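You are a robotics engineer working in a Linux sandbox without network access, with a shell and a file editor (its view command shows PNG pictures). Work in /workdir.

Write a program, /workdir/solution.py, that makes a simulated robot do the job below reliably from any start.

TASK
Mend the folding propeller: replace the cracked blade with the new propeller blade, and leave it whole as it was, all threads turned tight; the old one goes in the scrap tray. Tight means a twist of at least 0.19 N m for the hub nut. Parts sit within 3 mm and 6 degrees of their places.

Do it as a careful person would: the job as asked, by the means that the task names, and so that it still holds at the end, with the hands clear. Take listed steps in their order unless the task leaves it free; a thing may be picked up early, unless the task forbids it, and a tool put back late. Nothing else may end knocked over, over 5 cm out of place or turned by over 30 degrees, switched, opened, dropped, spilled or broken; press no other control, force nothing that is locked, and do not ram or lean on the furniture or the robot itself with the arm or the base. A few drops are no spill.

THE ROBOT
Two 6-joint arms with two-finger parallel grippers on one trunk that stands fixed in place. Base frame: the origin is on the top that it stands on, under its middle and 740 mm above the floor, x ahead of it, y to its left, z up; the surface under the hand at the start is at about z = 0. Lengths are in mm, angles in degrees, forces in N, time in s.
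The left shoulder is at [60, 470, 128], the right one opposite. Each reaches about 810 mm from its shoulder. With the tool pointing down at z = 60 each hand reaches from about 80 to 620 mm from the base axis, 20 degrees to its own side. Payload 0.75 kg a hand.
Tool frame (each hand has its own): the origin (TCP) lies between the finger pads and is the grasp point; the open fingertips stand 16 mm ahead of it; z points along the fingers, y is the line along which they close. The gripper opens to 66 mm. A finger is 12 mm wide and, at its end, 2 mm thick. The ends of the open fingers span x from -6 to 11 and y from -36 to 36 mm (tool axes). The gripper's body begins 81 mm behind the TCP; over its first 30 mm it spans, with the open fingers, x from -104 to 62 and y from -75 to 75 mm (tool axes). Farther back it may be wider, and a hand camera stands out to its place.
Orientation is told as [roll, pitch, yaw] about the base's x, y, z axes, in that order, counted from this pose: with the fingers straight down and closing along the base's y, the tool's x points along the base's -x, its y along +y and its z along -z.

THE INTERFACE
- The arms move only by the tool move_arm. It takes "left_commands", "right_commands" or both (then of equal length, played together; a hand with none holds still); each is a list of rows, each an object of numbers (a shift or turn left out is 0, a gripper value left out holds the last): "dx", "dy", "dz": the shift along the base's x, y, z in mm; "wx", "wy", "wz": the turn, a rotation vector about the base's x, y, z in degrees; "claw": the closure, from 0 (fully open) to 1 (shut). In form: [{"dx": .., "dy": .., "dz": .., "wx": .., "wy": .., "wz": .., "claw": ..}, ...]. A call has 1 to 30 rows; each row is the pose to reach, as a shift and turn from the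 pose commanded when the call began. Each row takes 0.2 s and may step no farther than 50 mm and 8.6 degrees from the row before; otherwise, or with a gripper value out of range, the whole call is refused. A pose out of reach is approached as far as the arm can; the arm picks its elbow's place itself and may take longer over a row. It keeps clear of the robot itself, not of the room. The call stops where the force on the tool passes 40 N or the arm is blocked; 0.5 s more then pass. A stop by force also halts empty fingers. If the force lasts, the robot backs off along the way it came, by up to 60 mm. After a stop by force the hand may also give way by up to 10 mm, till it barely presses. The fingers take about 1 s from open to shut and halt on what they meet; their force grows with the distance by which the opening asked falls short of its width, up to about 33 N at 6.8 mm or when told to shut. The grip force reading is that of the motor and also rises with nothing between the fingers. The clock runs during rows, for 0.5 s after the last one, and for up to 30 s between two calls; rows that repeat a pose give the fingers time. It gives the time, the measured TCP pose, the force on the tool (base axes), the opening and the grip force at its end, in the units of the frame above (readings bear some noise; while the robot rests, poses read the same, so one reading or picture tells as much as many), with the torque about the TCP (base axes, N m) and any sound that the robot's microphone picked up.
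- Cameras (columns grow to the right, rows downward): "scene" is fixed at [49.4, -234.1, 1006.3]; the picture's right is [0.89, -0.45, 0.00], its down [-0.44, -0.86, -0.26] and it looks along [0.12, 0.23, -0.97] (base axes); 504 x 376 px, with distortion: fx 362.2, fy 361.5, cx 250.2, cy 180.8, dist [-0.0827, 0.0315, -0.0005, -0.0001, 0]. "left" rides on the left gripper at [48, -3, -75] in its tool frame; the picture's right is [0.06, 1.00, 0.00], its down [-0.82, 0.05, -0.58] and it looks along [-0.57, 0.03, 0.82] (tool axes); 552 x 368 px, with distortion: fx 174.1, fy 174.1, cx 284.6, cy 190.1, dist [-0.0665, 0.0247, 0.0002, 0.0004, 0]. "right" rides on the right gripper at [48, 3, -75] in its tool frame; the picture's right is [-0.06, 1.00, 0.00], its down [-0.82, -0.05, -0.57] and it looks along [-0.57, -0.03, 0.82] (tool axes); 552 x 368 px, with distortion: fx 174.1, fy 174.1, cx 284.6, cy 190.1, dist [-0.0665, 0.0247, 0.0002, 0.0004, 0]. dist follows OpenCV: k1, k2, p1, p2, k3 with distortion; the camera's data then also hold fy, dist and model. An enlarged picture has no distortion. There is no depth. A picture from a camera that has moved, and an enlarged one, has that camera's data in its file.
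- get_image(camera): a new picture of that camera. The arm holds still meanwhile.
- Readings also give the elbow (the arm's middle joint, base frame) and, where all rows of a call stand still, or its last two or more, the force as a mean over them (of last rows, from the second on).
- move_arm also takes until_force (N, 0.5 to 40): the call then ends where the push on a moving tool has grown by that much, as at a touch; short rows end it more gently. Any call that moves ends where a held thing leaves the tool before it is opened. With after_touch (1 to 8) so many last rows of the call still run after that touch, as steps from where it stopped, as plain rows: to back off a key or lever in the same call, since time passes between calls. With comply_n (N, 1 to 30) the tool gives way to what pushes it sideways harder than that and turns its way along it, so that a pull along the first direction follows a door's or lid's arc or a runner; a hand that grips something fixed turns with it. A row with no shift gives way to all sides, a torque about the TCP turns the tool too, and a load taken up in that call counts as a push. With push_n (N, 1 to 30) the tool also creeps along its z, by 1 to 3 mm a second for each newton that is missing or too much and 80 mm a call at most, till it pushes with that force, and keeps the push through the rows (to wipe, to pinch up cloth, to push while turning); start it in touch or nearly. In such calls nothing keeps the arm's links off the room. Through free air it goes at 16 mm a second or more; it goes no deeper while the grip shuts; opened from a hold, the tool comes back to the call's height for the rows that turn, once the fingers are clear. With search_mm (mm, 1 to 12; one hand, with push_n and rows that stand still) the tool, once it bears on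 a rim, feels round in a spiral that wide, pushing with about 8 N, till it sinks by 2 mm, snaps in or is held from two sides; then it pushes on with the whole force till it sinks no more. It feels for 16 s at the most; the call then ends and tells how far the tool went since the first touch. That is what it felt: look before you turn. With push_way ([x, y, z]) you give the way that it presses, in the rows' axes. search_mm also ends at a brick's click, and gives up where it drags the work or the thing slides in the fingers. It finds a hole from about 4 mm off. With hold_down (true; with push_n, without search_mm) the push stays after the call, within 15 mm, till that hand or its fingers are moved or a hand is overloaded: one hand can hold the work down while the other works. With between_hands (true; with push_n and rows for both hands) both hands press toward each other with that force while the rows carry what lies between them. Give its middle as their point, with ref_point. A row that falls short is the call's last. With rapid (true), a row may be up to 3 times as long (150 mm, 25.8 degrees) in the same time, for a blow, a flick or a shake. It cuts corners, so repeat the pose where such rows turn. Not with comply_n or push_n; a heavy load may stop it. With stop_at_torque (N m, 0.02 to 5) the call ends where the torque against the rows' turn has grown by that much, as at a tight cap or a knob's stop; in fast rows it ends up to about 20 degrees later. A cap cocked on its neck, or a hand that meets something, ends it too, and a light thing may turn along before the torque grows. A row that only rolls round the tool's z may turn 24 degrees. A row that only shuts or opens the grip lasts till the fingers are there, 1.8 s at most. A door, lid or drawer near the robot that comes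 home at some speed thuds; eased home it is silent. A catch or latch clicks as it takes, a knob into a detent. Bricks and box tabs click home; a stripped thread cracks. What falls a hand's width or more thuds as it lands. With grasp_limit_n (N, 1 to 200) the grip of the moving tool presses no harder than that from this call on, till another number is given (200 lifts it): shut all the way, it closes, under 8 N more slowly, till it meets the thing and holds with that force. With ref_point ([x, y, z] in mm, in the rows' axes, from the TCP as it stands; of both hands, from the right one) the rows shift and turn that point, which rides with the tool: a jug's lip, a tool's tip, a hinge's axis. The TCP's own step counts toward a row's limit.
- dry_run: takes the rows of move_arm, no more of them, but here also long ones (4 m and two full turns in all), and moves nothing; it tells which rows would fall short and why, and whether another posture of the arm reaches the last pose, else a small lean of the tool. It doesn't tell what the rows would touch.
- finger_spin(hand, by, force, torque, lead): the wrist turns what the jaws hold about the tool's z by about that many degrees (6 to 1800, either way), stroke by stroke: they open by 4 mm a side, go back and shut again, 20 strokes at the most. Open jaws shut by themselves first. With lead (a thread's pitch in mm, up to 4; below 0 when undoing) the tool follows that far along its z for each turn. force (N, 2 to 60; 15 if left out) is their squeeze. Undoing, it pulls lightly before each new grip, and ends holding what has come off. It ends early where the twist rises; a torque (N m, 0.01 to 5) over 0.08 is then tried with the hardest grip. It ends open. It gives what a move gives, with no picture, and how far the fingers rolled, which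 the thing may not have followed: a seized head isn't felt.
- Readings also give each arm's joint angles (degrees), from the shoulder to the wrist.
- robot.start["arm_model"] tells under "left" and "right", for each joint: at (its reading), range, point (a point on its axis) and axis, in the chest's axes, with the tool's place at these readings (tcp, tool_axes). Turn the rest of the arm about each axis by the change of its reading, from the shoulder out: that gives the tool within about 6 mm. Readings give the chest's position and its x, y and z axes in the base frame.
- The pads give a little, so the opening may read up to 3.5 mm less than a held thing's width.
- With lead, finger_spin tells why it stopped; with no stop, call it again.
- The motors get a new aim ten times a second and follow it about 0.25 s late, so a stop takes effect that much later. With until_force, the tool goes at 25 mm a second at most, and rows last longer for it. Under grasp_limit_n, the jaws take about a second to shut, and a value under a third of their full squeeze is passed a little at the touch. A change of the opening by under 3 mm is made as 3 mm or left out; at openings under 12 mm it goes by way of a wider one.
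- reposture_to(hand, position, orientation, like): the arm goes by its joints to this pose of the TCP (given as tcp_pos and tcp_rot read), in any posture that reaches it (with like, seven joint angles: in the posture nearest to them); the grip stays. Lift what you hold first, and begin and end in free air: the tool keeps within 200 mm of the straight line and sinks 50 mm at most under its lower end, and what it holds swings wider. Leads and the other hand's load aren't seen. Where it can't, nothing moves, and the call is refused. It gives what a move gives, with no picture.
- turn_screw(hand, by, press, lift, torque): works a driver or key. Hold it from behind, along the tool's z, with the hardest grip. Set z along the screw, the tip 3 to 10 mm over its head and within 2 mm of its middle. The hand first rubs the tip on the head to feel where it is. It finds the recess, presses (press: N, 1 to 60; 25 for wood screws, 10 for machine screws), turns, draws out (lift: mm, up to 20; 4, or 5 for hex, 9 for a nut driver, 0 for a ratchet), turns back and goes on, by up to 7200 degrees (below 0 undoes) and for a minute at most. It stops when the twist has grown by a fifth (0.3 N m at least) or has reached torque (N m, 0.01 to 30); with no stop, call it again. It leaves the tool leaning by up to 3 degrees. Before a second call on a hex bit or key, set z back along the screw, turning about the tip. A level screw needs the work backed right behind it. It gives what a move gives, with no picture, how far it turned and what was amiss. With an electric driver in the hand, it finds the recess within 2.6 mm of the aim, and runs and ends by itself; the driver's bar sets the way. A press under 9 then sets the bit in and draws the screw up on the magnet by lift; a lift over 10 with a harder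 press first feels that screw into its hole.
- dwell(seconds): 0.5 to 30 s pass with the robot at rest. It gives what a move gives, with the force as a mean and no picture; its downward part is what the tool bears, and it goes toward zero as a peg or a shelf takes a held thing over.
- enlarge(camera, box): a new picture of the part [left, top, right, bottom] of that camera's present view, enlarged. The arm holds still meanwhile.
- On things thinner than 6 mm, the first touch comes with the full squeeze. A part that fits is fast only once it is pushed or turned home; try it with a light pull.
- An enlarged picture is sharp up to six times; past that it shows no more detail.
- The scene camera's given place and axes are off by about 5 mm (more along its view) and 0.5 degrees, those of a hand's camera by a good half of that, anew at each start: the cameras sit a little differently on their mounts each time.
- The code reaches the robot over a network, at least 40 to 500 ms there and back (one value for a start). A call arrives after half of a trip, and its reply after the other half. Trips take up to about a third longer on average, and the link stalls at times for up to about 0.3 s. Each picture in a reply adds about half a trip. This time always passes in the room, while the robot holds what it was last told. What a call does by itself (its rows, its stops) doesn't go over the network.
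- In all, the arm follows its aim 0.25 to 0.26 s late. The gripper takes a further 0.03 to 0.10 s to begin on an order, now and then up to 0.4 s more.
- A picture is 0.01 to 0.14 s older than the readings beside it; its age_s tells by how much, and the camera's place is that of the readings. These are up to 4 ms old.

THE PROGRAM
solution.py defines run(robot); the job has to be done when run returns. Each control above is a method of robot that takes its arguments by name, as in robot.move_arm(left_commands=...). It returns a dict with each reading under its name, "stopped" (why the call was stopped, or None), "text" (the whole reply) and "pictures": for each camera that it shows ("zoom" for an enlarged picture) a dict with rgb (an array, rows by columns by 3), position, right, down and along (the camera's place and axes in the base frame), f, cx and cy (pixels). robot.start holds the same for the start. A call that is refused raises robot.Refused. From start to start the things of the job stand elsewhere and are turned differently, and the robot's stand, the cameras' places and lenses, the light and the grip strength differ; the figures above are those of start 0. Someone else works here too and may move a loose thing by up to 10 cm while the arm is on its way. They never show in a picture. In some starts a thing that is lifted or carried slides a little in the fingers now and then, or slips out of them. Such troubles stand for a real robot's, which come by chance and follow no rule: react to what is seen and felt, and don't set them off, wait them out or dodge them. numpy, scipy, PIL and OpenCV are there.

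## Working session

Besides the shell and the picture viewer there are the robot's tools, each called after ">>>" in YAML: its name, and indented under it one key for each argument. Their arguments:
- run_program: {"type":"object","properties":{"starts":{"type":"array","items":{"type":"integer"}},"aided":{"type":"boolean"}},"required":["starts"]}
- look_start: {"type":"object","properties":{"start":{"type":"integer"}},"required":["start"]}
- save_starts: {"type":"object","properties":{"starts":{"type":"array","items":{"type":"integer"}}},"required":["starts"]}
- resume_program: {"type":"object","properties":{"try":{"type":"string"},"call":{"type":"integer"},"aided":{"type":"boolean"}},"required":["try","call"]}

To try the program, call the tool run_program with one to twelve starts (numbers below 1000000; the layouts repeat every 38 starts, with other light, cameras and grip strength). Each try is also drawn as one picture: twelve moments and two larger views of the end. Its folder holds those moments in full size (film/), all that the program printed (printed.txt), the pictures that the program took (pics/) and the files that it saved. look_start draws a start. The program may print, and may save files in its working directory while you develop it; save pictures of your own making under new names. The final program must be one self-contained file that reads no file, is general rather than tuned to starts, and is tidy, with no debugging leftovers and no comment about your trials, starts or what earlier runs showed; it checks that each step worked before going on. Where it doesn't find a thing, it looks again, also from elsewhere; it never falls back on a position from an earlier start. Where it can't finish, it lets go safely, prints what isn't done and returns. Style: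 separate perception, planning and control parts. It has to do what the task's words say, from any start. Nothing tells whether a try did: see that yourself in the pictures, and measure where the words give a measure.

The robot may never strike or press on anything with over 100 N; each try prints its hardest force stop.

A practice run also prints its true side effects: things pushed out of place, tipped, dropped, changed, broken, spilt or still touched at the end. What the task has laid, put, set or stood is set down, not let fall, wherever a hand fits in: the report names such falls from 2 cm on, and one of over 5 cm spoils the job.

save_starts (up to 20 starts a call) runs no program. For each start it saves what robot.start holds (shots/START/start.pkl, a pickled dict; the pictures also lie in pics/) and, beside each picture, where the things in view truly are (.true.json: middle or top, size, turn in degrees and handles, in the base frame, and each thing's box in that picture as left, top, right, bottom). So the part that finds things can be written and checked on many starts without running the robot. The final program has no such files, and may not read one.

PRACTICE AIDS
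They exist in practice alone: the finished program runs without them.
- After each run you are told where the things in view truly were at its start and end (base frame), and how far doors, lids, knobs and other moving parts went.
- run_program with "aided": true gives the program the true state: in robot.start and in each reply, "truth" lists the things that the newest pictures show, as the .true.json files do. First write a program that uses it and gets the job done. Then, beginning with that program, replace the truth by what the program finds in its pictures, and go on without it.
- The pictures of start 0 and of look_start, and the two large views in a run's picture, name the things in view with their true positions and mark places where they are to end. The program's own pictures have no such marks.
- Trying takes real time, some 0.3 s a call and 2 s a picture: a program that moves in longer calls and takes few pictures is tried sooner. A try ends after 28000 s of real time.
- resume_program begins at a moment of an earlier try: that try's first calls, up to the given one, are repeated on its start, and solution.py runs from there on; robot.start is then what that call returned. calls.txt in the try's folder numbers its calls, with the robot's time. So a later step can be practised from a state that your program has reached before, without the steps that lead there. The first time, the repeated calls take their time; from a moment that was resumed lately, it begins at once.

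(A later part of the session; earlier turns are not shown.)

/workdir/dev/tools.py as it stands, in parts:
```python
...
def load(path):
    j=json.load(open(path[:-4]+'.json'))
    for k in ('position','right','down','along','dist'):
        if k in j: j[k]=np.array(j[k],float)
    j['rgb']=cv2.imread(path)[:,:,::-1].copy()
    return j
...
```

>>> run_program:
  starts: [61,62,64,66,68,69,70,71,72,73,74,77]
  aided: true

```text
start 61: the program ran to its end; ended at 554 s after 421 calls; force stops 0; side effects: none; picture: runs/035_start61/film.png
truly, at the start (base frame, mm): propeller blade middle [210.0, 275.0, 28.0], turned 34.0 degrees; propeller blade middle [165.0, 103.0, 49.0], turned 90.0 degrees; clamp bar middle [165.0, 0.0, 57.0], turned -90.0 degrees; spinner middle [165.0, 0.0, 85.0], turned -90.0 degrees; cracked blade middle [165.0, -103.0, 49.0], turned -90.0 degrees; scrap tray top [151.0, -243.0, 4.0], turned -64.0 degrees; leaflet middle [517.0, 24.0, 133.0], turned -82.0 degrees; blade rest middle [208.0, 274.0, 12.0], turned -56.0 degrees; scrap tray middle [151.0, -243.0, 14.0], turned -64.0 degrees; parts bin middle [500.0, 340.0, 30.0], turned -90.0 degrees
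truly, at the end (base frame, mm): propeller blade middle [165.0, -103.0, 49.0], turned -90.0 degrees; propeller blade middle [165.0, 103.0, 49.0], turned 90.0 degrees; clamp bar middle [165.0, -1.0, 57.0], turned -90.0 degrees; spinner middle [165.0, 0.0, 85.0], turned -90.0 degrees; cracked blade middle [152.0, -239.0, 8.0], turned -154.0 degrees; scrap tray top [151.0, -243.0, 4.0], turned -64.0 degrees; field case middle [520.0, -430.0, 38.0], turned -90.0 degrees; parts bin middle [500.0, 340.0, 30.0], turned -90.0 degrees; blade rest middle [208.0, 274.0, 12.0], turned -56.0 degrees; scrap tray middle [151.0, -243.0, 14.0], turned -64.0 degrees
Could not start the hub nut: the hub nut is not where it was.
The propeller is mended.

start 62: the program ran to its end; ended at 647 s after 435 calls; force stops 0; side effects: none; picture: runs/035_start62/film.png
truly, at the start (base frame, mm): propeller blade middle [227.0, 340.0, 28.0], turned 38.0 degrees; propeller blade middle [215.0, 153.0, 49.0], turned 90.0 degrees; clamp bar middle [215.0, 50.0, 57.0], turned -90.0 degrees; spinner middle [215.0, 50.0, 85.0], turned -90.0 degrees; cracked blade middle [215.0, -53.0, 49.0], turned -90.0 degrees; scrap tray top [202.0, -266.0, 4.0], turned -118.0 degrees; leaflet middle [554.0, 74.0, 133.0], turned -80.0 degrees; blade rest middle [225.0, 339.0, 12.0], turned -52.0 degrees; scrap tray middle [202.0, -266.0, 14.0], turned -118.0 degrees; parts bin middle [550.0, 390.0, 30.0], turned -90.0 degrees; field case middle [570.0, -380.0, 38.0], turned -90.0 degrees; copper link middle [-20.0, -150.0, 8.0], turned -90.0 degrees
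truly, at the end (base frame, mm): propeller blade middle [215.0, -53.0, 49.0], turned -90.0 degrees; propeller blade middle [215.0, 153.0, 49.0], turned 90.0 degrees; clamp bar middle [215.0, 50.0, 57.0], turned -90.0 degrees; spinner middle [215.0, 50.0, 85.0], turned -90.0 degrees; cracked blade middle [207.0, -261.0, 8.0], turned -29.0 degrees; scrap tray top [202.0, -266.0, 4.0], turned -118.0 degrees; blade rest middle [225.0, 339.0, 12.0], turned -52.0 degrees; field case middle [570.0, -380.0, 38.0], turned -90.0 degrees; parts bin middle [550.0, 390.0, 30.0], turned -90.0 degrees; parts bin middle [550.0, 560.0, 30.0], turned -90.0 degrees; scrap tray middle [202.0, -266.0, 14.0], turned -118.0 degrees
The propeller is mended.

start 64: the program ran to its end; ended at 818 s after 474 calls; force stops 0; side effects: none; picture: runs/035_start64/film.png
truly, at the start (base frame, mm): propeller blade middle [247.0, 288.0, 28.0], turned 3.0 degrees; propeller blade middle [215.0, 153.0, 49.0], turned 90.0 degrees; clamp bar middle [215.0, 50.0, 57.0], turned -90.0 degrees; spinner middle [215.0, 50.0, 85.0], turned -90.0 degrees; cracked blade middle [215.0, -53.0, 49.0], turned -90.0 degrees; scrap tray top [305.0, -289.0, 4.0], turned -84.0 degrees; leaflet middle [514.0, 40.0, 133.0], turned -83.0 degrees; scrap tray middle [305.0, -289.0, 14.0], turned -84.0 degrees; blade rest middle [245.0, 288.0, 12.0], turned -87.0 degrees; field case middle [570.0, -380.0, 38.0], turned -90.0 degrees; parts bin middle [550.0, 390.0, 30.0], turned -90.0 degrees; copper link middle [-20.0, -150.0, 8.0], turned -90.0 degrees
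truly, at the end (base frame, mm): propeller blade middle [215.0, -53.0, 49.0], turned -90.0 degrees; propeller blade middle [215.0, 153.0, 49.0], turned 90.0 degrees; clamp bar middle [215.0, 50.0, 57.0], turned -90.0 degrees; spinner middle [215.0, 50.0, 85.0], turned 0.0 degrees; cracked blade middle [306.0, -286.0, 8.0], turned 6.0 degrees; scrap tray top [306.0, -288.0, 4.0], turned -84.0 degrees; scrap tray middle [306.0, -288.0, 14.0], turned -84.0 degrees; blade rest middle [245.0, 288.0, 12.0], turned -87.0 degrees; parts bin middle [550.0, 390.0, 30.0], turned -90.0 degrees; field case middle [570.0, -380.0, 38.0], turned -90.0 degrees
The propeller is mended.

start 66: the program ran to its end; ended at 701 s after 443 calls; force stops 0; side effects: none; picture: runs/035_start66/film.png
truly, at the start (base frame, mm): propeller blade middle [263.0, 398.0, 28.0], turned -18.0 degrees; propeller blade middle [215.0, 203.0, 49.0], turned 90.0 degrees; clamp bar middle [215.0, 100.0, 57.0], turned -90.0 degrees; spinner middle [215.0, 100.0, 85.0], turned -90.0 degrees; cracked blade middle [215.0, -3.0, 49.0], turned -90.0 degrees; scrap tray top [195.0, -254.0, 4.0], turned -64.0 degrees; field case middle [570.0, -330.0, 38.0], turned -90.0 degrees; leaflet middle [403.0, 84.0, 133.0], turned -85.0 degrees; blade rest middle [261.0, 399.0, 12.0], turned -108.0 degrees; scrap tray middle [195.0, -254.0, 14.0], turned -64.0 degrees; parts bin middle [550.0, 440.0, 30.0], turned -90.0 degrees
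truly, at the end (base frame, mm): propeller blade middle [215.0, -3.0, 49.0], turned -90.0 degrees; propeller blade middle [215.0, 203.0, 49.0], turned 90.0 degrees; clamp bar middle [215.0, 100.0, 57.0], turned -90.0 degrees; spinner middle [215.0, 100.0, 85.0], turned -90.0 degrees; cracked blade middle [194.0, -255.0, 8.0], turned -154.0 degrees; scrap tray top [195.0, -254.0, 4.0], turned -64.0 degrees; blade rest middle [261.0, 399.0, 12.0], turned -108.0 degrees; parts bin middle [550.0, 440.0, 30.0], turned -90.0 degrees; scrap tray middle [195.0, -254.0, 14.0], turned -64.0 degrees; parts bin middle [550.0, 610.0, 30.0], turned -90.0 degrees; field case middle [570.0, -330.0, 38.0], turned -90.0 degrees; leaflet middle [403.0, 84.0, 133.0], turned -85.0 degrees
The propeller is mended.

start 68: the program ran to its end; ended at 660 s after 469 calls; force stops 0; side effects: none; picture: runs/035_start68/film.png
truly, at the start (base frame, mm): propeller blade middle [135.0, 251.0, 28.0], turned -5.0 degrees; propeller blade middle [165.0, 103.0, 49.0], turned 90.0 degrees; clamp bar middle [165.0, 0.0, 57.0], turned -90.0 degrees; spinner middle [165.0, 0.0, 85.0], turned -90.0 degrees; cracked blade middle [165.0, -103.0, 49.0], turned -90.0 degrees; scrap tray top [185.0, -233.0, 4.0], turned -71.0 degrees; leaflet middle [460.0, -9.0, 133.0], turned -91.0 degrees; scrap tray middle [185.0, -233.0, 14.0], turned -71.0 degrees; blade rest middle [133.0, 251.0, 12.0], turned -95.0 degrees; parts bin middle [500.0, 340.0, 30.0], turned -90.0 degrees; field case middle [520.0, -430.0, 38.0], turned -90.0 degrees
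truly, at the end (base frame, mm): propeller blade middle [165.0, -102.0, 49.0], turned -90.0 degrees; propeller blade middle [165.0, 103.0, 49.0], turned 90.0 degrees; clamp bar middle [165.0, 0.0, 57.0], turned -91.0 degrees; spinner middle [165.0, 0.0, 85.0], turned -89.0 degrees; cracked blade middle [183.0, -228.0, 8.0], turned -161.0 degrees; scrap tray top [185.0, -233.0, 4.0], turned -71.0 degrees; field case middle [520.0, -430.0, 38.0], turned -90.0 degrees; parts bin middle [500.0, 510.0, 30.0], turned -90.0 degrees; parts bin middle [500.0, 340.0, 30.0], turned -90.0 degrees; scrap tray middle [185.0, -233.0, 14.0], turned -71.0 degrees; blade rest middle [133.0, 251.0, 12.0], turned -95.0 degrees
The propeller is mended.

start 69: the program ran to its end; ended at 681 s after 441 calls; force stops 0; side effects: none; picture: runs/035_start69/film.png
truly, at the start (base frame, mm): propeller blade middle [300.0, 375.0, 28.0], turned -26.0 degrees; propeller blade middle [215.0, 153.0, 49.0], turned 90.0 degrees; clamp bar middle [215.0, 50.0, 57.0], turned -90.0 degrees; spinner middle [215.0, 50.0, 85.0], turned -90.0 degrees; cracked blade middle [215.0, -53.0, 49.0], turned -90.0 degrees; scrap tray top [249.0, -296.0, 4.0], turned -98.0 degrees; leaflet middle [427.0, 45.0, 133.0], turned -86.0 degrees; blade rest middle [298.0, 375.0, 12.0], turned -116.0 degrees; parts bin middle [550.0, 390.0, 30.0], turned -90.0 degrees; scrap tray middle [249.0, -296.0, 14.0], turned -98.0 degrees; parts bin middle [550.0, 560.0, 30.0], turned -90.0 degrees
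truly, at the end (base frame, mm): propeller blade middle [215.0, -53.0, 49.0], turned -90.0 degrees; propeller blade middle [215.0, 153.0, 49.0], turned 90.0 degrees; clamp bar middle [216.0, 50.0, 57.0], turned -90.0 degrees; spinner middle [215.0, 50.0, 85.0], turned -75.0 degrees; cracked blade middle [249.0, -293.0, 8.0], turned -8.0 degrees; scrap tray top [249.0, -296.0, 4.0], turned -98.0 degrees; blade rest middle [298.0, 375.0, 12.0], turned -116.0 degrees; scrap tray middle [249.0, -296.0, 14.0], turned -98.0 degrees; field case middle [570.0, -380.0, 38.0], turned -90.0 degrees; parts bin middle [550.0, 390.0, 30.0], turned -90.0 degrees; parts bin middle [550.0, 560.0, 30.0], turned -90.0 degrees
The propeller is mended.

start 70: the program ran to its end; ended at 573 s after 454 calls; force stops 0; side effects: none; picture: runs/035_start70/film.png
truly, at the start (base frame, mm): propeller blade middle [277.0, 405.0, 28.0], turned 14.0 degrees; propeller blade middle [215.0, 203.0, 49.0], turned 90.0 degrees; clamp bar middle [215.0, 100.0, 57.0], turned -90.0 degrees; spinner middle [215.0, 100.0, 85.0], turned -90.0 degrees; cracked blade middle [215.0, -3.0, 49.0], turned -90.0 degrees; scrap tray top [196.0, -214.0, 4.0], turned -118.0 degrees; blade rest middle [275.0, 405.0, 12.0], turned -76.0 degrees; field case middle [570.0, -330.0, 38.0], turned -90.0 degrees; parts bin middle [550.0, 440.0, 30.0], turned -90.0 degrees; leaflet middle [525.0, 127.0, 133.0], turned -92.0 degrees; scrap tray middle [196.0, -214.0, 14.0], turned -118.0 degrees; parts bin middle [550.0, 610.0, 30.0], turned -90.0 degrees
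truly, at the end (base frame, mm): propeller blade middle [215.0, -3.0, 49.0], turned -90.0 degrees; propeller blade middle [215.0, 203.0, 49.0], turned 90.0 degrees; clamp bar middle [215.0, 100.0, 57.0], turned -91.0 degrees; spinner middle [215.0, 100.0, 85.0], turned -90.0 degrees; cracked blade middle [195.0, -214.0, 8.0], turned -28.0 degrees; scrap tray top [192.0, -219.0, 4.0], turned -118.0 degrees; blade rest middle [275.0, 405.0, 12.0], turned -76.0 degrees; parts bin middle [550.0, 440.0, 30.0], turned -90.0 degrees; field case middle [570.0, -330.0, 38.0], turned -90.0 degrees; parts bin middle [550.0, 610.0, 30.0], turned -90.0 degrees; scrap tray middle [192.0, -219.0, 14.0], turned -118.0 degrees; leaflet middle [525.0, 127.0, 133.0], turned -92.0 degrees
The propeller is mended.

start 71: the program ran to its end; ended at 558 s after 415 calls; force stops 0; side effects: none; picture: runs/035_start71/film.png
truly, at the start (base frame, mm): propeller blade middle [197.0, 270.0, 28.0], turned 34.0 degrees; propeller blade middle [215.0, 53.0, 49.0], turned 90.0 degrees; clamp bar middle [215.0, -50.0, 57.0], turned -90.0 degrees; spinner middle [215.0, -50.0, 85.0], turned -90.0 degrees; cracked blade middle [215.0, -153.0, 49.0], turned -90.0 degrees; scrap tray top [272.0, -392.0, 4.0], turned -120.0 degrees; leaflet middle [460.0, -38.0, 133.0], turned -88.0 degrees; blade rest middle [195.0, 269.0, 12.0], turned -56.0 degrees; scrap tray middle [272.0, -392.0, 14.0], turned -120.0 degrees; parts bin middle [550.0, 290.0, 30.0], turned -90.0 degrees; copper link middle [-20.0, -250.0, 8.0], turned -90.0 degrees
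truly, at the end (base frame, mm): propeller blade middle [215.0, -153.0, 49.0], turned -90.0 degrees; propeller blade middle [215.0, 53.0, 49.0], turned 90.0 degrees; clamp bar middle [215.0, -50.0, 57.0], turned -91.0 degrees; hub nut middle [215.0, -50.0, 69.0], turned -33.0 degrees; spinner middle [215.0, -50.0, 85.0], turned -90.0 degrees; cracked blade middle [278.0, -390.0, 8.0], turned -30.0 degrees; scrap tray top [272.0, -392.0, 4.0], turned -120.0 degrees; scrap tray middle [272.0, -392.0, 14.0], turned -120.0 degrees; field case middle [570.0, -480.0, 38.0], turned -90.0 degrees; parts bin middle [550.0, 460.0, 30.0], turned -90.0 degrees; blade rest middle [195.0, 269.0, 12.0], turned -56.0 degrees; parts bin middle [550.0, 290.0, 30.0], turned -90.0 degrees
The propeller is mended.

start 72: the program ran to its end; ended at 576 s after 410 calls; force stops 0; side effects: none; picture: runs/035_start72/film.png
truly, at the start (base frame, mm): propeller blade middle [241.0, 245.0, 28.0], turned -23.0 degrees; propeller blade middle [215.0, 53.0, 49.0], turned 90.0 degrees; clamp bar middle [215.0, -50.0, 57.0], turned -90.0 degrees; spinner middle [215.0, -50.0, 85.0], turned -90.0 degrees; cracked blade middle [215.0, -153.0, 49.0], turned -90.0 degrees; scrap tray top [297.0, -372.0, 4.0], turned -82.0 degrees; scrap tray middle [297.0, -372.0, 14.0], turned -82.0 degrees; leaflet middle [545.0, -57.0, 133.0], turned -80.0 degrees; blade rest middle [240.0, 245.0, 12.0], turned -113.0 degrees; field case middle [570.0, -480.0, 38.0], turned -90.0 degrees; parts bin middle [550.0, 290.0, 30.0], turned -90.0 degrees; copper link middle [-20.0, -250.0, 8.0], turned -90.0 degrees
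truly, at the end (base frame, mm): propeller blade middle [215.0, -153.0, 49.0], turned -90.0 degrees; propeller blade middle [215.0, 53.0, 49.0], turned 90.0 degrees; clamp bar middle [215.0, -50.0, 57.0], turned -91.0 degrees; hub nut middle [215.0, -50.0, 69.0], turned -23.0 degrees; spinner middle [215.0, -50.0, 85.0], turned -90.0 degrees; cracked blade middle [295.0, -368.0, 8.0], turned -172.0 degrees; scrap tray top [297.0, -372.0, 4.0], turned -82.0 degrees; scrap tray middle [297.0, -372.0, 14.0], turned -82.0 degrees; field case middle [570.0, -480.0, 38.0], turned -90.0 degrees; parts bin middle [550.0, 460.0, 30.0], turned -90.0 degrees; blade rest middle [240.0, 245.0, 12.0], turned -113.0 degrees; parts bin middle [550.0, 290.0, 30.0], turned -90.0 degrees
The propeller is mended.

start 73: the program ran to its end; ended at 588 s after 458 calls; force stops 0; side effects: none; picture: runs/035_start73/film.png
truly, at the start (base frame, mm): propeller blade middle [277.0, 416.0, 28.0], turned 8.0 degrees; propeller blade middle [215.0, 203.0, 49.0], turned 90.0 degrees; clamp bar middle [215.0, 100.0, 57.0], turned -90.0 degrees; spinner middle [215.0, 100.0, 85.0], turned -90.0 degrees; cracked blade middle [215.0, -3.0, 49.0], turned -90.0 degrees; scrap tray top [313.0, -246.0, 4.0], turned -110.0 degrees; field case middle [570.0, -330.0, 38.0], turned -90.0 degrees; scrap tray middle [313.0, -246.0, 14.0], turned -110.0 degrees; blade rest middle [275.0, 416.0, 12.0], turned -82.0 degrees; leaflet middle [560.0, 94.0, 133.0], turned -102.0 degrees; parts bin middle [550.0, 440.0, 30.0], turned -90.0 degrees
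truly, at the end (base frame, mm): propeller blade middle [215.0, -3.0, 49.0], turned -90.0 degrees; propeller blade middle [215.0, 203.0, 49.0], turned 90.0 degrees; clamp bar middle [215.0, 100.0, 57.0], turned -90.0 degrees; spinner middle [215.0, 100.0, 85.0], turned -74.0 degrees; cracked blade middle [320.0, -239.0, 8.0], turned -21.0 degrees; scrap tray top [315.0, -239.0, 4.0], turned -111.0 degrees; blade rest middle [275.0, 416.0, 12.0], turned -82.0 degrees; parts bin middle [550.0, 440.0, 30.0], turned -90.0 degrees; scrap tray middle [315.0, -239.0, 14.0], turned -111.0 degrees; field case middle [570.0, -330.0, 38.0], turned -90.0 degrees; parts bin middle [550.0, 610.0, 30.0], turned -90.0 degrees
The propeller is mended.

start 74: the program ran to its end; ended at 767 s after 425 calls; force stops 0; side effects: none; picture: runs/035_start74/film.png
truly, at the start (base frame, mm): propeller blade middle [279.0, 344.0, 28.0], turned -37.0 degrees; propeller blade middle [215.0, 153.0, 49.0], turned 90.0 degrees; clamp bar middle [215.0, 50.0, 57.0], turned -90.0 degrees; spinner middle [215.0, 50.0, 85.0], turned -90.0 degrees; cracked blade middle [215.0, -53.0, 49.0], turned -90.0 degrees; scrap tray top [188.0, -273.0, 4.0], turned -94.0 degrees; blade rest middle [278.0, 345.0, 12.0], turned -127.0 degrees; leaflet middle [571.0, 92.0, 133.0], turned -90.0 degrees; scrap tray middle [188.0, -273.0, 14.0], turned -94.0 degrees; parts bin middle [550.0, 390.0, 30.0], turned -90.0 degrees; field case middle [570.0, -380.0, 38.0], turned -90.0 degrees; copper link middle [-20.0, -150.0, 8.0], turned -90.0 degrees
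truly, at the end (base frame, mm): propeller blade middle [215.0, -53.0, 49.0], turned -90.0 degrees; propeller blade middle [215.0, 153.0, 49.0], turned 90.0 degrees; clamp bar middle [215.0, 50.0, 57.0], turned -90.0 degrees; spinner middle [215.0, 50.0, 85.0], turned -90.0 degrees; cracked blade middle [186.0, -273.0, 8.0], turned 176.0 degrees; scrap tray top [188.0, -273.0, 4.0], turned -94.0 degrees; blade rest middle [278.0, 345.0, 12.0], turned -127.0 degrees; field case middle [570.0, -380.0, 38.0], turned -90.0 degrees; parts bin middle [550.0, 390.0, 30.0], turned -90.0 degrees; parts bin middle [550.0, 560.0, 30.0], turned -90.0 degrees; scrap tray middle [188.0, -273.0, 14.0], turned -94.0 degrees
The propeller is mended.

start 77: the program ran to its end; ended at 709 s after 503 calls; force stops 0; side effects: none; picture: runs/035_start77/film.png
truly, at the start (base frame, mm): propeller blade middle [172.0, 288.0, 28.0], turned 32.0 degrees; propeller blade middle [165.0, 103.0, 49.0], turned 90.0 degrees; clamp bar middle [165.0, 0.0, 57.0], turned -90.0 degrees; spinner middle [165.0, 0.0, 85.0], turned -90.0 degrees; cracked blade middle [165.0, -103.0, 49.0], turned -90.0 degrees; scrap tray top [130.0, -250.0, 4.0], turned -111.0 degrees; leaflet middle [482.0, -15.0, 133.0], turned -94.0 degrees; blade rest middle [170.0, 288.0, 12.0], turned -58.0 degrees; scrap tray middle [130.0, -250.0, 14.0], turned -111.0 degrees; parts bin middle [500.0, 340.0, 30.0], turned -90.0 degrees; field case middle [520.0, -430.0, 38.0], turned -90.0 degrees
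truly, at the end (base frame, mm): propeller blade middle [165.0, -103.0, 49.0], turned -90.0 degrees; propeller blade middle [165.0, 103.0, 49.0], turned 90.0 degrees; clamp bar middle [165.0, 0.0, 57.0], turned -90.0 degrees; spinner middle [165.0, 0.0, 85.0], turned -90.0 degrees; cracked blade middle [131.0, -252.0, 8.0], turned -21.0 degrees; scrap tray top [130.0, -250.0, 4.0], turned -111.0 degrees; parts bin middle [500.0, 510.0, 30.0], turned -90.0 degrees; field case middle [520.0, -430.0, 38.0], turned -90.0 degrees; parts bin middle [500.0, 340.0, 30.0], turned -90.0 degrees; blade rest middle [170.0, 288.0, 12.0], turned -58.0 degrees; scrap tray middle [130.0, -250.0, 14.0], turned -111.0 degrees
Could not fit the new blade: the left arm did not get there: stopped in row 6 (left hand): the held thing left the tool; the commanded pose is now the measured one.
Could not fit the clamp bar: the clamp bar is not where it was.
Could not fit the clamp bar: the left arm did not get there: stopped in row 8 (left hand): the held thing left the tool; the commanded pose is now the measured one.
The propeller is mended.
```

```bash
cd /workdir; for s in 70 73; do echo "--- $s"; sed -n '/===== put the cracked/,/===== fit the new/p' runs/035_start$s/log.txt | grep -v 'unsure\|bearing' | cut -c1-200; done; python3 - <<'EOF'
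import json,glob
for f in sorted(glob.glob('/workdir/shots/0/pics/*scene*.true.json'))[:1]:
    d=json.load(open(f))
    for t in (d if isinstance(d,list) else d.get('things',d)):
        print(t)
EOF
grep -n 'grip spinner' runs/035_start{64,69,73}/log.txt
```

```text
--- 70
#129 ===== put the cracked blade in the scrap tray 192.40
#131 tray 0.73 [ 194. -216.    0.    0.    0.  153.] [ 198.02 -216.48   -2.23    2.89   -0.43  151.46] 0.71 167 [0.92 1.12 1.88 0.63 0.65 0.53]
#131 grip cracked blade right [  13.5   -0.    17.5    0.     0.  -180. ] [217.28  70.31  45.     0.     0.   -89.98] 2.20
#141 shut on cracked blade right [216.86  56.06  58.14  -0.28   0.07  90.04] F [6.1, 19.3, 2.4] T [-0.33, 0.02, 0.0] w 17.80 g 32.70 t 212.60
#142 lifted right [216.52  54.75  80.68  -0.28   0.17  89.97] F [0.8, -0.8, -8.5] T [0.37, -0.14, 0.01] w 17.80 g 32.70 t 215.20
#144 load cracked blade [-13.43   0.04  13.01   0.37   0.39 179.76] [ 0.83  0.04 -0.12 -0.09 -0.32 -0.26] 0.69 142 [0.23 0.05 0.25 0.62 0.28 0.09]
#144    truth cracked blade [214.0, -4.0, 72.0] -90.00 0
#146 tray 0.27 [ 198.02 -220.48    0.      0.      0.    150.  ] [ 200.79 -215.74   -0.12   -0.14    0.31  151.6 ] 0.92 48 [1.01 0.98 1.98 0.99 0.67 0.4 ]
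#149 load cracked blade [-13.78   0.01  13.43   0.61  -0.58 179.87] [-0.35 -0.03  0.42 -0.23  0.97  0.1 ] 0.93 194 [0.11 0.03 0.12 0.39 0.24 0.07]
#149    truth cracked blade [197.0, -211.0, 35.0] -28.00 0
#151 down right [ 145.21 -184.97   18.39   -0.95   -0.6   151.63] F [-3.8, -9.2, 10.3] T [-0.5, -0.07, 0.11] w 17.50 g 33.00 t 226.30
#157 tray 0.39 [ 196.79 -223.74    0.      0.      0.    150.  ] [ 196.44 -223.02   -2.81   -0.38    1.13  151.33] 0.91 101 [0.27 0.25 0.7  0.78 0.67 0.19]
#157 in tray [ 132.11 -181.68    4.99    0.31    1.75  -28.79] [-0.95 -3.51 -0.12  0.79  1.54 -0.55] 0.98 174
#157 ===== fit the new blade 233.30
--- 73
#131 ===== put the cracked blade in the scrap tray 201.70
#133 tray 0.98 [ 318. -256.    0.    0.    0.  159.] [ 316.46 -261.63   -2.18   -2.77   -0.88  159.26] 0.97 228 [0.66 1.61 1.88 0.61 0.56 0.46]
#133 grip cracked blade right [  13.5   -0.    17.5    0.     0.  -180. ] [216.22  64.98  45.     0.     0.   -90.  ] 1.67
#147 shut on cracked blade right [215.61  51.33  59.75   0.19   0.38  90.03] F [-2.3, -5.7, -0.5] T [0.15, -0.14, 0.01] w 17.50 g 32.90 t 225.60
#148 lifted right [215.39  49.38  75.57   0.42   1.27  89.99] F [-0.8, -3.0, -7.7] T [0.3, -0.07, 0.01] w 17.50 g 33.30 t 228.00
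#150 load cracked blade [-12.94   0.01  14.24  -0.02   0.68 179.74] [ 0.81  0.01 -0.42 -0.17 -0.3  -0.29] 0.86 149 [0.33 0.06 0.37 0.75 0.34 0.1 ]
#150    truth cracked blade [214.0, -5.0, 66.0] -90.00 1
#152 tray 0.27 [ 312.46 -257.63    0.      0.      0.    159.  ] [ 314.66 -253.04   -0.11   -0.1     0.19  159.78] 0.94 50 [0.94 1.02 1.98 1.   0.65 0.43]
#155 load cracked blade [-13.04  -0.07  14.44   0.     0.05 179.94] [-0.1  -0.08  0.2  -0.03  0.63  0.2 ] 0.84 161 [0.19 0.04 0.21 0.52 0.29 0.08]
#155    truth cracked blade [316.0, -245.0, 35.0] -21.00 0
#157 down right [ 253.19 -233.86   16.73    0.22   -0.19  159.66] F [2.7, 1.7, 15.9] T [-0.15, 0.18, -0.04] w 17.30 g 32.90 t 239.40
#163 tray 0.41 [ 314.66 -249.04    0.      0.      0.    159.  ] [ 312.41 -249.5    -7.63   -0.25    1.57  158.11] 0.81 96 [0.27 0.28 0.71 0.79 0.67 0.18]
#163 in tray [ 245.96 -221.61   -1.29   -0.84    2.31  -20.89] [ 5.04  7.69 -3.62  0.15  2.16 -0.59] 0.98 168
#163 ===== fit the new blade 247.70
{'name': 'propeller blade', 'centre': [175.0, 293.0, 28.0], 'size': [175.0, 38.0, 8.0], 'yaw': 37.0, 'tilt': 0, 'foot_top_z': [24.0, 32.0], 'box': [194, 75, 225, 122]}
{'name': 'propeller blade', 'centre': [215.0, 53.0, 49.0], 'size': [175.0, 38.0, 8.0], 'yaw': 90.0, 'tilt': 0, 'foot_top_z': [45.0, 53.0], 'box': [244, 132, 272, 178]}
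{'name': 'clamp bar', 'centre': [215.0, -50.0, 57.0], 'size': [74.0, 24.0, 9.0], 'yaw': -90.0, 'tilt': 0, 'foot_top_z': [53.0, 62.0], 'box': [267, 175, 285, 201]}
{'name': 'spinner', 'centre': [215.0, -50.0, 85.0], 'size': [36.0, 36.0, 46.0], 'yaw': -90.0, 'tilt': 0, 'foot_top_z': [62.0, 108.0], 'box': [270, 178, 284, 194]}
{'name': 'cracked blade', 'centre': [215.0, -153.0, 49.0], 'size': [175.0, 38.0, 8.0], 'yaw': -90.0, 'tilt': 0, 'foot_top_z': [45.0, 53.0], 'box': [279, 198, 311, 252]}
{'name': 'scrap tray', 'top': [170.0, -275.0, 4.0], 'size': [90.0, 220.0], 'yaw': -95.0}
{'name': 'scrap tray', 'centre': [170.0, -275.0, 14.0], 'size': [100.0, 230.0, 28.0], 'yaw': -95.0, 'tilt': 0, 'foot_top_z': [0.0, 28.0], 'box': [254, 238, 346, 305]}
{'name': 'leaflet', 'centre': [545.0, -91.0, 133.0], 'size': [420.0, 193.0, 265.0], 'yaw': -92.0, 'tilt': 0, 'foot_top_z': [0.0, 265.0], 'box': [318, 37, 489, 233]}
{'name': 'blade rest', 'centre': [173.0, 292.0, 12.0], 'size': [90.0, 200.0, 24.0], 'yaw': -53.0, 'tilt': 0, 'foot_top_z': [0.0, 24.0], 'box': [182, 70, 238, 135]}
{'name': 'parts bin', 'centre': [550.0, 290.0, 30.0], 'size': [130.0, 230.0, 60.0], 'yaw': -90.0, 'tilt': 0, 'foot_top_z': [0.0, 60.0], 'box': [284, 15, 363, 84]}
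{'name': 'copper link', 'centre': [-20.0, -250.0, 8.0], 'size': [42.0, 14.0, 16.0], 'yaw': -90.0, 'tilt': 0, 'foot_top_z': [0.0, 17.0], 'box': [227, 287, 237, 305]}
runs/035_start64/log.txt:16:#26 grip spinner left [ 2.5  0.  26.   0.   0.   0. ] [216.1   63.82  62.     0.     0.   -89.2 ] 15.00
runs/035_start64/log.txt:294:#398 grip spinner left [ 2.5  0.  26.   0.   0.   0. ] [305.66 104.62   1.48   0.01   0.   -89.2 ] 0.00
runs/035_start64/log.txt:299:#401 grip spinner left [ 2.5  0.  26.   0.   0.   0. ] [ 282.93   12.57   -1.08    0.28    0.1  -179.2 ] 6.00
runs/035_start69/log.txt:16:#26 grip spinner left [ 2.5  0.  26.   0.   0.   0. ] [220.2   50.97  62.     0.     0.   -89.9 ] 15.00
runs/035_start69/log.txt:263:#380 grip spinner left [ 2.5  0.  26.   0.   0.   0. ] [130.14 150.15   0.12   0.06  -0.38 -89.9 ] 0.00
runs/035_start73/log.txt:16:#26 grip spinner left [ 2.5  0.  26.   0.   0.   0. ] [216.22  90.98  62.     0.     0.   -90.  ] 15.00
runs/035_start73/log.txt:283:#411 grip spinner left [ 2.5  0.  26.   0.   0.   0. ] [305.72 111.92  -1.69  -0.26   0.15 -90.  ] 0.00
```

>>> run_program:
  starts: [78,79,80,81,82,84,85,86,89,91,92,93]
  aided: true

```text
start 78: the program ran to its end; ended at 707 s after 451 calls; force stops 0; side effects: none; picture: runs/036_start78/film.png
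truly, at the start (base frame, mm): propeller blade middle [114.0, 266.0, 28.0], turned 25.0 degrees; propeller blade middle [165.0, 103.0, 49.0], turned 90.0 degrees; clamp bar middle [165.0, 0.0, 57.0], turned -90.0 degrees; spinner middle [165.0, 0.0, 85.0], turned -90.0 degrees; cracked blade middle [165.0, -103.0, 49.0], turned -90.0 degrees; scrap tray top [143.0, -276.0, 4.0], turned -93.0 degrees; leaflet middle [516.0, -18.0, 133.0], turned -99.0 degrees; blade rest middle [113.0, 265.0, 12.0], turned -65.0 degrees; scrap tray middle [143.0, -276.0, 14.0], turned -93.0 degrees; parts bin middle [500.0, 340.0, 30.0], turned -90.0 degrees; copper link middle [-70.0, -200.0, 8.0], turned -90.0 degrees
truly, at the end (base frame, mm): propeller blade middle [165.0, -103.0, 49.0], turned -90.0 degrees; propeller blade middle [165.0, 103.0, 49.0], turned 90.0 degrees; clamp bar middle [165.0, 0.0, 57.0], turned -91.0 degrees; spinner middle [165.0, 0.0, 85.0], turned -90.0 degrees; cracked blade middle [142.0, -271.0, 8.0], turned 176.0 degrees; scrap tray top [143.0, -276.0, 4.0], turned -93.0 degrees; field case middle [520.0, -430.0, 38.0], turned -90.0 degrees; parts bin middle [500.0, 510.0, 30.0], turned -90.0 degrees; parts bin middle [500.0, 340.0, 30.0], turned -90.0 degrees; scrap tray middle [143.0, -276.0, 14.0], turned -93.0 degrees; blade rest middle [113.0, 265.0, 12.0], turned -65.0 degrees
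The propeller is mended.

start 79: the program ran to its end; ended at 570 s after 437 calls; force stops 0; side effects: none; picture: runs/036_start79/film.png
truly, at the start (base frame, mm): propeller blade middle [269.0, 372.0, 28.0], turned -5.0 degrees; propeller blade middle [215.0, 153.0, 49.0], turned 90.0 degrees; clamp bar middle [215.0, 50.0, 57.0], turned -90.0 degrees; spinner middle [215.0, 50.0, 85.0], turned -90.0 degrees; cracked blade middle [215.0, -53.0, 49.0], turned -90.0 degrees; scrap tray top [247.0, -273.0, 4.0], turned -72.0 degrees; leaflet middle [549.0, 48.0, 133.0], turned -94.0 degrees; scrap tray middle [247.0, -273.0, 14.0], turned -72.0 degrees; blade rest middle [267.0, 372.0, 12.0], turned -95.0 degrees; parts bin middle [550.0, 390.0, 30.0], turned -90.0 degrees; field case middle [570.0, -380.0, 38.0], turned -90.0 degrees; copper link middle [-20.0, -150.0, 8.0], turned -90.0 degrees
truly, at the end (base frame, mm): propeller blade middle [215.0, -53.0, 49.0], turned -90.0 degrees; propeller blade middle [215.0, 153.0, 49.0], turned 90.0 degrees; clamp bar middle [215.0, 49.0, 57.0], turned -90.0 degrees; spinner middle [215.0, 50.0, 85.0], turned -90.0 degrees; cracked blade middle [247.0, -270.0, 8.0], turned -162.0 degrees; scrap tray top [247.0, -273.0, 4.0], turned -72.0 degrees; blade rest middle [267.0, 372.0, 12.0], turned -95.0 degrees; scrap tray middle [247.0, -273.0, 14.0], turned -72.0 degrees; parts bin middle [550.0, 390.0, 30.0], turned -90.0 degrees; parts bin middle [550.0, 560.0, 30.0], turned -90.0 degrees; field case middle [570.0, -380.0, 38.0], turned -90.0 degrees
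The propeller is mended.

start 80: the program ran to its end; ended at 589 s after 430 calls; force stops 0; side effects: none; picture: runs/036_start80/film.png
truly, at the start (base frame, mm): propeller blade middle [288.0, 428.0, 28.0], turned 15.0 degrees; propeller blade middle [215.0, 203.0, 49.0], turned 90.0 degrees; clamp bar middle [215.0, 100.0, 57.0], turned -90.0 degrees; spinner middle [215.0, 100.0, 85.0], turned -90.0 degrees; cracked blade middle [215.0, -3.0, 49.0], turned -90.0 degrees; scrap tray top [227.0, -221.0, 4.0], turned -127.0 degrees; field case middle [570.0, -330.0, 38.0], turned -90.0 degrees; blade rest middle [286.0, 427.0, 12.0], turned -75.0 degrees; scrap tray middle [227.0, -221.0, 14.0], turned -127.0 degrees; leaflet middle [497.0, 100.0, 133.0], turned -99.0 degrees; parts bin middle [550.0, 440.0, 30.0], turned -90.0 degrees
truly, at the end (base frame, mm): propeller blade middle [215.0, -3.0, 49.0], turned -90.0 degrees; propeller blade middle [215.0, 203.0, 49.0], turned 90.0 degrees; clamp bar middle [215.0, 100.0, 57.0], turned -90.0 degrees; spinner middle [215.0, 100.0, 85.0], turned -90.0 degrees; cracked blade middle [233.0, -217.0, 8.0], turned -38.0 degrees; scrap tray top [227.0, -221.0, 4.0], turned -127.0 degrees; blade rest middle [286.0, 427.0, 12.0], turned -75.0 degrees; parts bin middle [550.0, 440.0, 30.0], turned -90.0 degrees; field case middle [570.0, -330.0, 38.0], turned -90.0 degrees; parts bin middle [550.0, 610.0, 30.0], turned -90.0 degrees; scrap tray middle [227.0, -221.0, 14.0], turned -127.0 degrees; leaflet middle [497.0, 100.0, 133.0], turned -99.0 degrees
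The propeller is mended.

start 81: the program ran to its end; ended at 594 s after 426 calls; force stops 0; side effects: none; picture: runs/036_start81/film.png
truly, at the start (base frame, mm): propeller blade middle [123.0, 297.0, 28.0], turned 9.0 degrees; propeller blade middle [165.0, 103.0, 49.0], turned 90.0 degrees; clamp bar middle [165.0, 0.0, 57.0], turned -90.0 degrees; spinner middle [165.0, 0.0, 85.0], turned -90.0 degrees; cracked blade middle [165.0, -103.0, 49.0], turned -90.0 degrees; scrap tray top [144.0, -268.0, 4.0], turned -120.0 degrees; leaflet middle [446.0, -10.0, 133.0], turned -88.0 degrees; blade rest middle [121.0, 297.0, 12.0], turned -81.0 degrees; parts bin middle [500.0, 340.0, 30.0], turned -90.0 degrees; scrap tray middle [144.0, -268.0, 14.0], turned -120.0 degrees; field case middle [520.0, -430.0, 38.0], turned -90.0 degrees
truly, at the end (base frame, mm): propeller blade middle [165.0, -103.0, 49.0], turned -90.0 degrees; propeller blade middle [165.0, 103.0, 49.0], turned 90.0 degrees; clamp bar middle [165.0, -1.0, 57.0], turned -90.0 degrees; spinner middle [165.0, 0.0, 85.0], turned -90.0 degrees; cracked blade middle [147.0, -265.0, 8.0], turned -30.0 degrees; scrap tray top [144.0, -268.0, 4.0], turned -120.0 degrees; field case middle [520.0, -430.0, 38.0], turned -90.0 degrees; parts bin middle [500.0, 510.0, 30.0], turned -90.0 degrees; parts bin middle [500.0, 340.0, 30.0], turned -90.0 degrees; blade rest middle [121.0, 297.0, 12.0], turned -81.0 degrees; scrap tray middle [144.0, -268.0, 14.0], turned -120.0 degrees
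The propeller is mended.

start 82: the program ran to its end; ended at 562 s after 434 calls; force stops 0; side effects: none; picture: runs/036_start82/film.png
truly, at the start (base frame, mm): propeller blade middle [254.0, 351.0, 28.0], turned 16.0 degrees; propeller blade middle [165.0, 203.0, 49.0], turned 90.0 degrees; clamp bar middle [165.0, 100.0, 57.0], turned -90.0 degrees; spinner middle [165.0, 100.0, 85.0], turned -90.0 degrees; cracked blade middle [165.0, -3.0, 49.0], turned -90.0 degrees; scrap tray top [254.0, -230.0, 4.0], turned -79.0 degrees; field case middle [520.0, -330.0, 38.0], turned -90.0 degrees; parts bin middle [500.0, 440.0, 30.0], turned -90.0 degrees; blade rest middle [252.0, 350.0, 12.0], turned -74.0 degrees; scrap tray middle [254.0, -230.0, 14.0], turned -79.0 degrees; parts bin middle [500.0, 610.0, 30.0], turned -90.0 degrees; leaflet middle [505.0, 80.0, 133.0], turned -87.0 degrees
truly, at the end (base frame, mm): propeller blade middle [165.0, -3.0, 49.0], turned -90.0 degrees; propeller blade middle [165.0, 203.0, 49.0], turned 90.0 degrees; clamp bar middle [165.0, 99.0, 57.0], turned -90.0 degrees; spinner middle [165.0, 100.0, 85.0], turned -90.0 degrees; cracked blade middle [260.0, -223.0, 8.0], turned 10.0 degrees; scrap tray top [254.0, -230.0, 4.0], turned -79.0 degrees; blade rest middle [252.0, 350.0, 12.0], turned -74.0 degrees; parts bin middle [500.0, 440.0, 30.0], turned -90.0 degrees; field case middle [520.0, -330.0, 38.0], turned -90.0 degrees; parts bin middle [500.0, 610.0, 30.0], turned -90.0 degrees; scrap tray middle [254.0, -230.0, 14.0], turned -79.0 degrees
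The propeller is mended.

start 84: the program ran to its end; ended at 596 s after 482 calls; force stops 0; side effects: none; picture: runs/036_start84/film.png
truly, at the start (base frame, mm): propeller blade middle [102.0, 305.0, 28.0], turned 17.0 degrees; propeller blade middle [115.0, 103.0, 49.0], turned 90.0 degrees; clamp bar middle [115.0, 0.0, 57.0], turned -90.0 degrees; spinner middle [115.0, 0.0, 85.0], turned -90.0 degrees; cracked blade middle [115.0, -103.0, 49.0], turned -90.0 degrees; scrap tray top [231.0, 6.0, 4.0], turned -167.0 degrees; field case middle [470.0, -430.0, 38.0], turned -90.0 degrees; parts bin middle [450.0, 340.0, 30.0], turned -90.0 degrees; parts bin middle [450.0, 510.0, 30.0], turned -90.0 degrees; blade rest middle [101.0, 304.0, 12.0], turned -73.0 degrees; leaflet middle [452.0, 7.0, 133.0], turned -81.0 degrees; scrap tray middle [231.0, 6.0, 14.0], turned -167.0 degrees
truly, at the end (base frame, mm): propeller blade middle [115.0, -103.0, 49.0], turned -90.0 degrees; propeller blade middle [115.0, 103.0, 49.0], turned 90.0 degrees; clamp bar middle [115.0, 0.0, 57.0], turned -90.0 degrees; spinner middle [115.0, 0.0, 85.0], turned -89.0 degrees; cracked blade middle [227.0, 0.0, 8.0], turned -76.0 degrees; scrap tray top [231.0, 6.0, 4.0], turned -167.0 degrees; field case middle [470.0, -430.0, 38.0], turned -90.0 degrees; parts bin middle [450.0, 510.0, 30.0], turned -90.0 degrees; parts bin middle [450.0, 340.0, 30.0], turned -90.0 degrees; blade rest middle [101.0, 304.0, 12.0], turned -73.0 degrees
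Could not fit the clamp bar: the clamp bar is not where it was.
The propeller is mended.

start 85: the program ran to its end; ended at 581 s after 421 calls; force stops 0; side effects: none; picture: runs/036_start85/film.png
truly, at the start (base frame, mm): propeller blade middle [202.0, 305.0, 28.0], turned -34.0 degrees; propeller blade middle [215.0, 103.0, 49.0], turned 90.0 degrees; clamp bar middle [215.0, 0.0, 57.0], turned -90.0 degrees; spinner middle [215.0, 0.0, 85.0], turned -90.0 degrees; cracked blade middle [215.0, -103.0, 49.0], turned -90.0 degrees; scrap tray top [246.0, -296.0, 4.0], turned -101.0 degrees; leaflet middle [516.0, -3.0, 133.0], turned -83.0 degrees; scrap tray middle [246.0, -296.0, 14.0], turned -101.0 degrees; blade rest middle [200.0, 306.0, 12.0], turned -124.0 degrees; parts bin middle [550.0, 340.0, 30.0], turned -90.0 degrees; copper link middle [-20.0, -200.0, 8.0], turned -90.0 degrees; field case middle [570.0, -430.0, 38.0], turned -90.0 degrees
truly, at the end (base frame, mm): propeller blade middle [215.0, -103.0, 49.0], turned -90.0 degrees; propeller blade middle [215.0, 103.0, 49.0], turned 90.0 degrees; clamp bar middle [215.0, -1.0, 57.0], turned -90.0 degrees; spinner middle [215.0, 0.0, 85.0], turned -90.0 degrees; cracked blade middle [245.0, -292.0, 8.0], turned -11.0 degrees; scrap tray top [246.0, -295.0, 4.0], turned -101.0 degrees; scrap tray middle [246.0, -295.0, 14.0], turned -101.0 degrees; blade rest middle [200.0, 306.0, 12.0], turned -124.0 degrees; field case middle [570.0, -430.0, 38.0], turned -90.0 degrees; parts bin middle [550.0, 510.0, 30.0], turned -90.0 degrees; parts bin middle [550.0, 340.0, 30.0], turned -90.0 degrees
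The propeller is mended.

start 86: the program ran to its end; ended at 652 s after 439 calls; force stops 0; side effects: none; picture: runs/036_start86/film.png
truly, at the start (base frame, mm): propeller blade middle [193.0, 237.0, 28.0], turned -7.0 degrees; propeller blade middle [215.0, 53.0, 49.0], turned 90.0 degrees; clamp bar middle [215.0, -50.0, 57.0], turned -90.0 degrees; spinner middle [215.0, -50.0, 85.0], turned -90.0 degrees; cracked blade middle [215.0, -153.0, 49.0], turned -90.0 degrees; scrap tray top [301.0, -392.0, 4.0], turned -79.0 degrees; leaflet middle [433.0, -45.0, 133.0], turned -94.0 degrees; scrap tray middle [301.0, -392.0, 14.0], turned -79.0 degrees; field case middle [570.0, -480.0, 38.0], turned -90.0 degrees; blade rest middle [191.0, 237.0, 12.0], turned -97.0 degrees; parts bin middle [550.0, 290.0, 30.0], turned -90.0 degrees
truly, at the end (base frame, mm): propeller blade middle [215.0, -153.0, 49.0], turned -90.0 degrees; propeller blade middle [215.0, 53.0, 49.0], turned 90.0 degrees; clamp bar middle [215.0, -51.0, 57.0], turned -90.0 degrees; spinner middle [215.0, -50.0, 85.0], turned -108.0 degrees; cracked blade middle [298.0, -389.0, 8.0], turned -170.0 degrees; scrap tray top [301.0, -392.0, 4.0], turned -79.0 degrees; scrap tray middle [301.0, -392.0, 14.0], turned -79.0 degrees; field case middle [570.0, -480.0, 38.0], turned -90.0 degrees; parts bin middle [550.0, 460.0, 30.0], turned -90.0 degrees; blade rest middle [191.0, 237.0, 12.0], turned -97.0 degrees; parts bin middle [550.0, 290.0, 30.0], turned -90.0 degrees
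The propeller is mended.

start 89: the program ran to its end; ended at 663 s after 449 calls; force stops 0; side effects: none; picture: runs/036_start89/film.png
truly, at the start (base frame, mm): propeller blade middle [254.0, 292.0, 28.0], turned -9.0 degrees; propeller blade middle [165.0, 103.0, 49.0], turned 90.0 degrees; clamp bar middle [165.0, 0.0, 57.0], turned -90.0 degrees; spinner middle [165.0, 0.0, 85.0], turned -90.0 degrees; cracked blade middle [165.0, -103.0, 49.0], turned -90.0 degrees; scrap tray top [174.0, -297.0, 4.0], turned -128.0 degrees; leaflet middle [521.0, 35.0, 133.0], turned -92.0 degrees; blade rest middle [252.0, 293.0, 12.0], turned -99.0 degrees; scrap tray middle [174.0, -297.0, 14.0], turned -128.0 degrees; parts bin middle [500.0, 340.0, 30.0], turned -90.0 degrees; field case middle [520.0, -430.0, 38.0], turned -90.0 degrees
truly, at the end (base frame, mm): propeller blade middle [165.0, -103.0, 49.0], turned -90.0 degrees; propeller blade middle [165.0, 103.0, 49.0], turned 90.0 degrees; clamp bar middle [165.0, 0.0, 57.0], turned -90.0 degrees; spinner middle [165.0, 0.0, 85.0], turned -90.0 degrees; cracked blade middle [170.0, -294.0, 8.0], turned -38.0 degrees; scrap tray top [174.0, -297.0, 4.0], turned -128.0 degrees; field case middle [520.0, -430.0, 38.0], turned -90.0 degrees; parts bin middle [500.0, 510.0, 30.0], turned -90.0 degrees; parts bin middle [500.0, 340.0, 30.0], turned -90.0 degrees; blade rest middle [252.0, 293.0, 12.0], turned -99.0 degrees; scrap tray middle [174.0, -297.0, 14.0], turned -128.0 degrees
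The propeller is mended.

start 91: the program ran to its end; ended at 615 s after 479 calls; force stops 0; side effects: none; picture: runs/036_start91/film.png
truly, at the start (base frame, mm): propeller blade middle [193.0, 238.0, 28.0], turned 4.0 degrees; propeller blade middle [215.0, 103.0, 49.0], turned 90.0 degrees; clamp bar middle [215.0, 0.0, 57.0], turned -90.0 degrees; spinner middle [215.0, 0.0, 85.0], turned -90.0 degrees; cracked blade middle [215.0, -103.0, 49.0], turned -90.0 degrees; scrap tray top [262.0, -284.0, 4.0], turned -104.0 degrees; blade rest middle [192.0, 238.0, 12.0], turned -86.0 degrees; scrap tray middle [262.0, -284.0, 14.0], turned -104.0 degrees; leaflet middle [573.0, 5.0, 133.0], turned -98.0 degrees; parts bin middle [550.0, 340.0, 30.0], turned -90.0 degrees; copper link middle [-20.0, -200.0, 8.0], turned -90.0 degrees
truly, at the end (base frame, mm): propeller blade middle [215.0, -103.0, 49.0], turned -90.0 degrees; propeller blade middle [215.0, 103.0, 49.0], turned 90.0 degrees; clamp bar middle [215.0, 0.0, 57.0], turned -91.0 degrees; spinner middle [215.0, 0.0, 85.0], turned -89.0 degrees; cracked blade middle [267.0, -283.0, 8.0], turned -15.0 degrees; scrap tray top [262.0, -284.0, 4.0], turned -104.0 degrees; scrap tray middle [262.0, -284.0, 14.0], turned -104.0 degrees; parts bin middle [550.0, 510.0, 30.0], turned -90.0 degrees; field case middle [570.0, -430.0, 38.0], turned -90.0 degrees; parts bin middle [550.0, 340.0, 30.0], turned -90.0 degrees; blade rest middle [192.0, 238.0, 12.0], turned -86.0 degrees
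Could not fit the clamp bar: the left arm did not get there: stopped in row 5 (left hand): the held thing left the tool; the commanded pose is now the measured one.
The propeller is mended.

start 92: the program ran to its end; ended at 574 s after 429 calls; force stops 0; side effects: none; picture: runs/036_start92/film.png
truly, at the start (base frame, mm): propeller blade middle [241.0, 269.0, 28.0], turned 22.0 degrees; propeller blade middle [215.0, 103.0, 49.0], turned 90.0 degrees; clamp bar middle [215.0, 0.0, 57.0], turned -90.0 degrees; spinner middle [215.0, 0.0, 85.0], turned -90.0 degrees; cracked blade middle [215.0, -103.0, 49.0], turned -90.0 degrees; scrap tray top [171.0, -297.0, 4.0], turned -118.0 degrees; blade rest middle [239.0, 268.0, 12.0], turned -68.0 degrees; leaflet middle [547.0, 22.0, 133.0], turned -86.0 degrees; scrap tray middle [171.0, -297.0, 14.0], turned -118.0 degrees; parts bin middle [550.0, 340.0, 30.0], turned -90.0 degrees; copper link middle [-20.0, -200.0, 8.0], turned -90.0 degrees; field case middle [570.0, -430.0, 38.0], turned -90.0 degrees
truly, at the end (base frame, mm): propeller blade middle [215.0, -103.0, 49.0], turned -90.0 degrees; propeller blade middle [215.0, 103.0, 49.0], turned 90.0 degrees; clamp bar middle [215.0, -1.0, 57.0], turned -90.0 degrees; spinner middle [215.0, 0.0, 85.0], turned -91.0 degrees; cracked blade middle [176.0, -292.0, 8.0], turned -28.0 degrees; scrap tray top [171.0, -297.0, 4.0], turned -118.0 degrees; field case middle [570.0, -430.0, 38.0], turned -90.0 degrees; parts bin middle [550.0, 510.0, 30.0], turned -90.0 degrees; blade rest middle [239.0, 268.0, 12.0], turned -68.0 degrees; scrap tray middle [171.0, -297.0, 14.0], turned -118.0 degrees; parts bin middle [550.0,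 340.0, 30.0], turned -90.0 degrees
The propeller is mended.

start 93: the program ran to its end; ended at 828 s after 475 calls; force stops 0; side effects: none; picture: runs/036_start93/film.png
truly, at the start (base frame, mm): propeller blade middle [243.0, 364.0, 28.0], turned 37.0 degrees; propeller blade middle [215.0, 153.0, 49.0], turned 90.0 degrees; clamp bar middle [215.0, 50.0, 57.0], turned -90.0 degrees; spinner middle [215.0, 50.0, 85.0], turned -90.0 degrees; cracked blade middle [215.0, -53.0, 49.0], turned -90.0 degrees; scrap tray top [203.0, -288.0, 4.0], turned -123.0 degrees; leaflet middle [560.0, 15.0, 133.0], turned -97.0 degrees; blade rest middle [241.0, 363.0, 12.0], turned -53.0 degrees; parts bin middle [550.0, 390.0, 30.0], turned -90.0 degrees; scrap tray middle [203.0, -288.0, 14.0], turned -123.0 degrees; field case middle [570.0, -380.0, 38.0], turned -90.0 degrees; copper link middle [-20.0, -150.0, 8.0], turned -90.0 degrees; parts bin middle [550.0, 560.0, 30.0], turned -90.0 degrees
truly, at the end (base frame, mm): propeller blade middle [215.0, -53.0, 49.0], turned -90.0 degrees; propeller blade middle [215.0, 153.0, 49.0], turned 90.0 degrees; clamp bar middle [215.0, 50.0, 57.0], turned -91.0 degrees; spinner middle [215.0, 50.0, 85.0], turned -90.0 degrees; cracked blade middle [206.0, -287.0, 8.0], turned -34.0 degrees; scrap tray top [203.0, -288.0, 4.0], turned -123.0 degrees; blade rest middle [241.0, 363.0, 12.0], turned -53.0 degrees; field case middle [570.0, -380.0, 38.0], turned -90.0 degrees; scrap tray middle [203.0, -288.0, 14.0], turned -123.0 degrees; parts bin middle [550.0, 390.0, 30.0], turned -90.0 degrees; parts bin middle [550.0, 560.0, 30.0], turned -90.0 degrees
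The propeller is mended.
```

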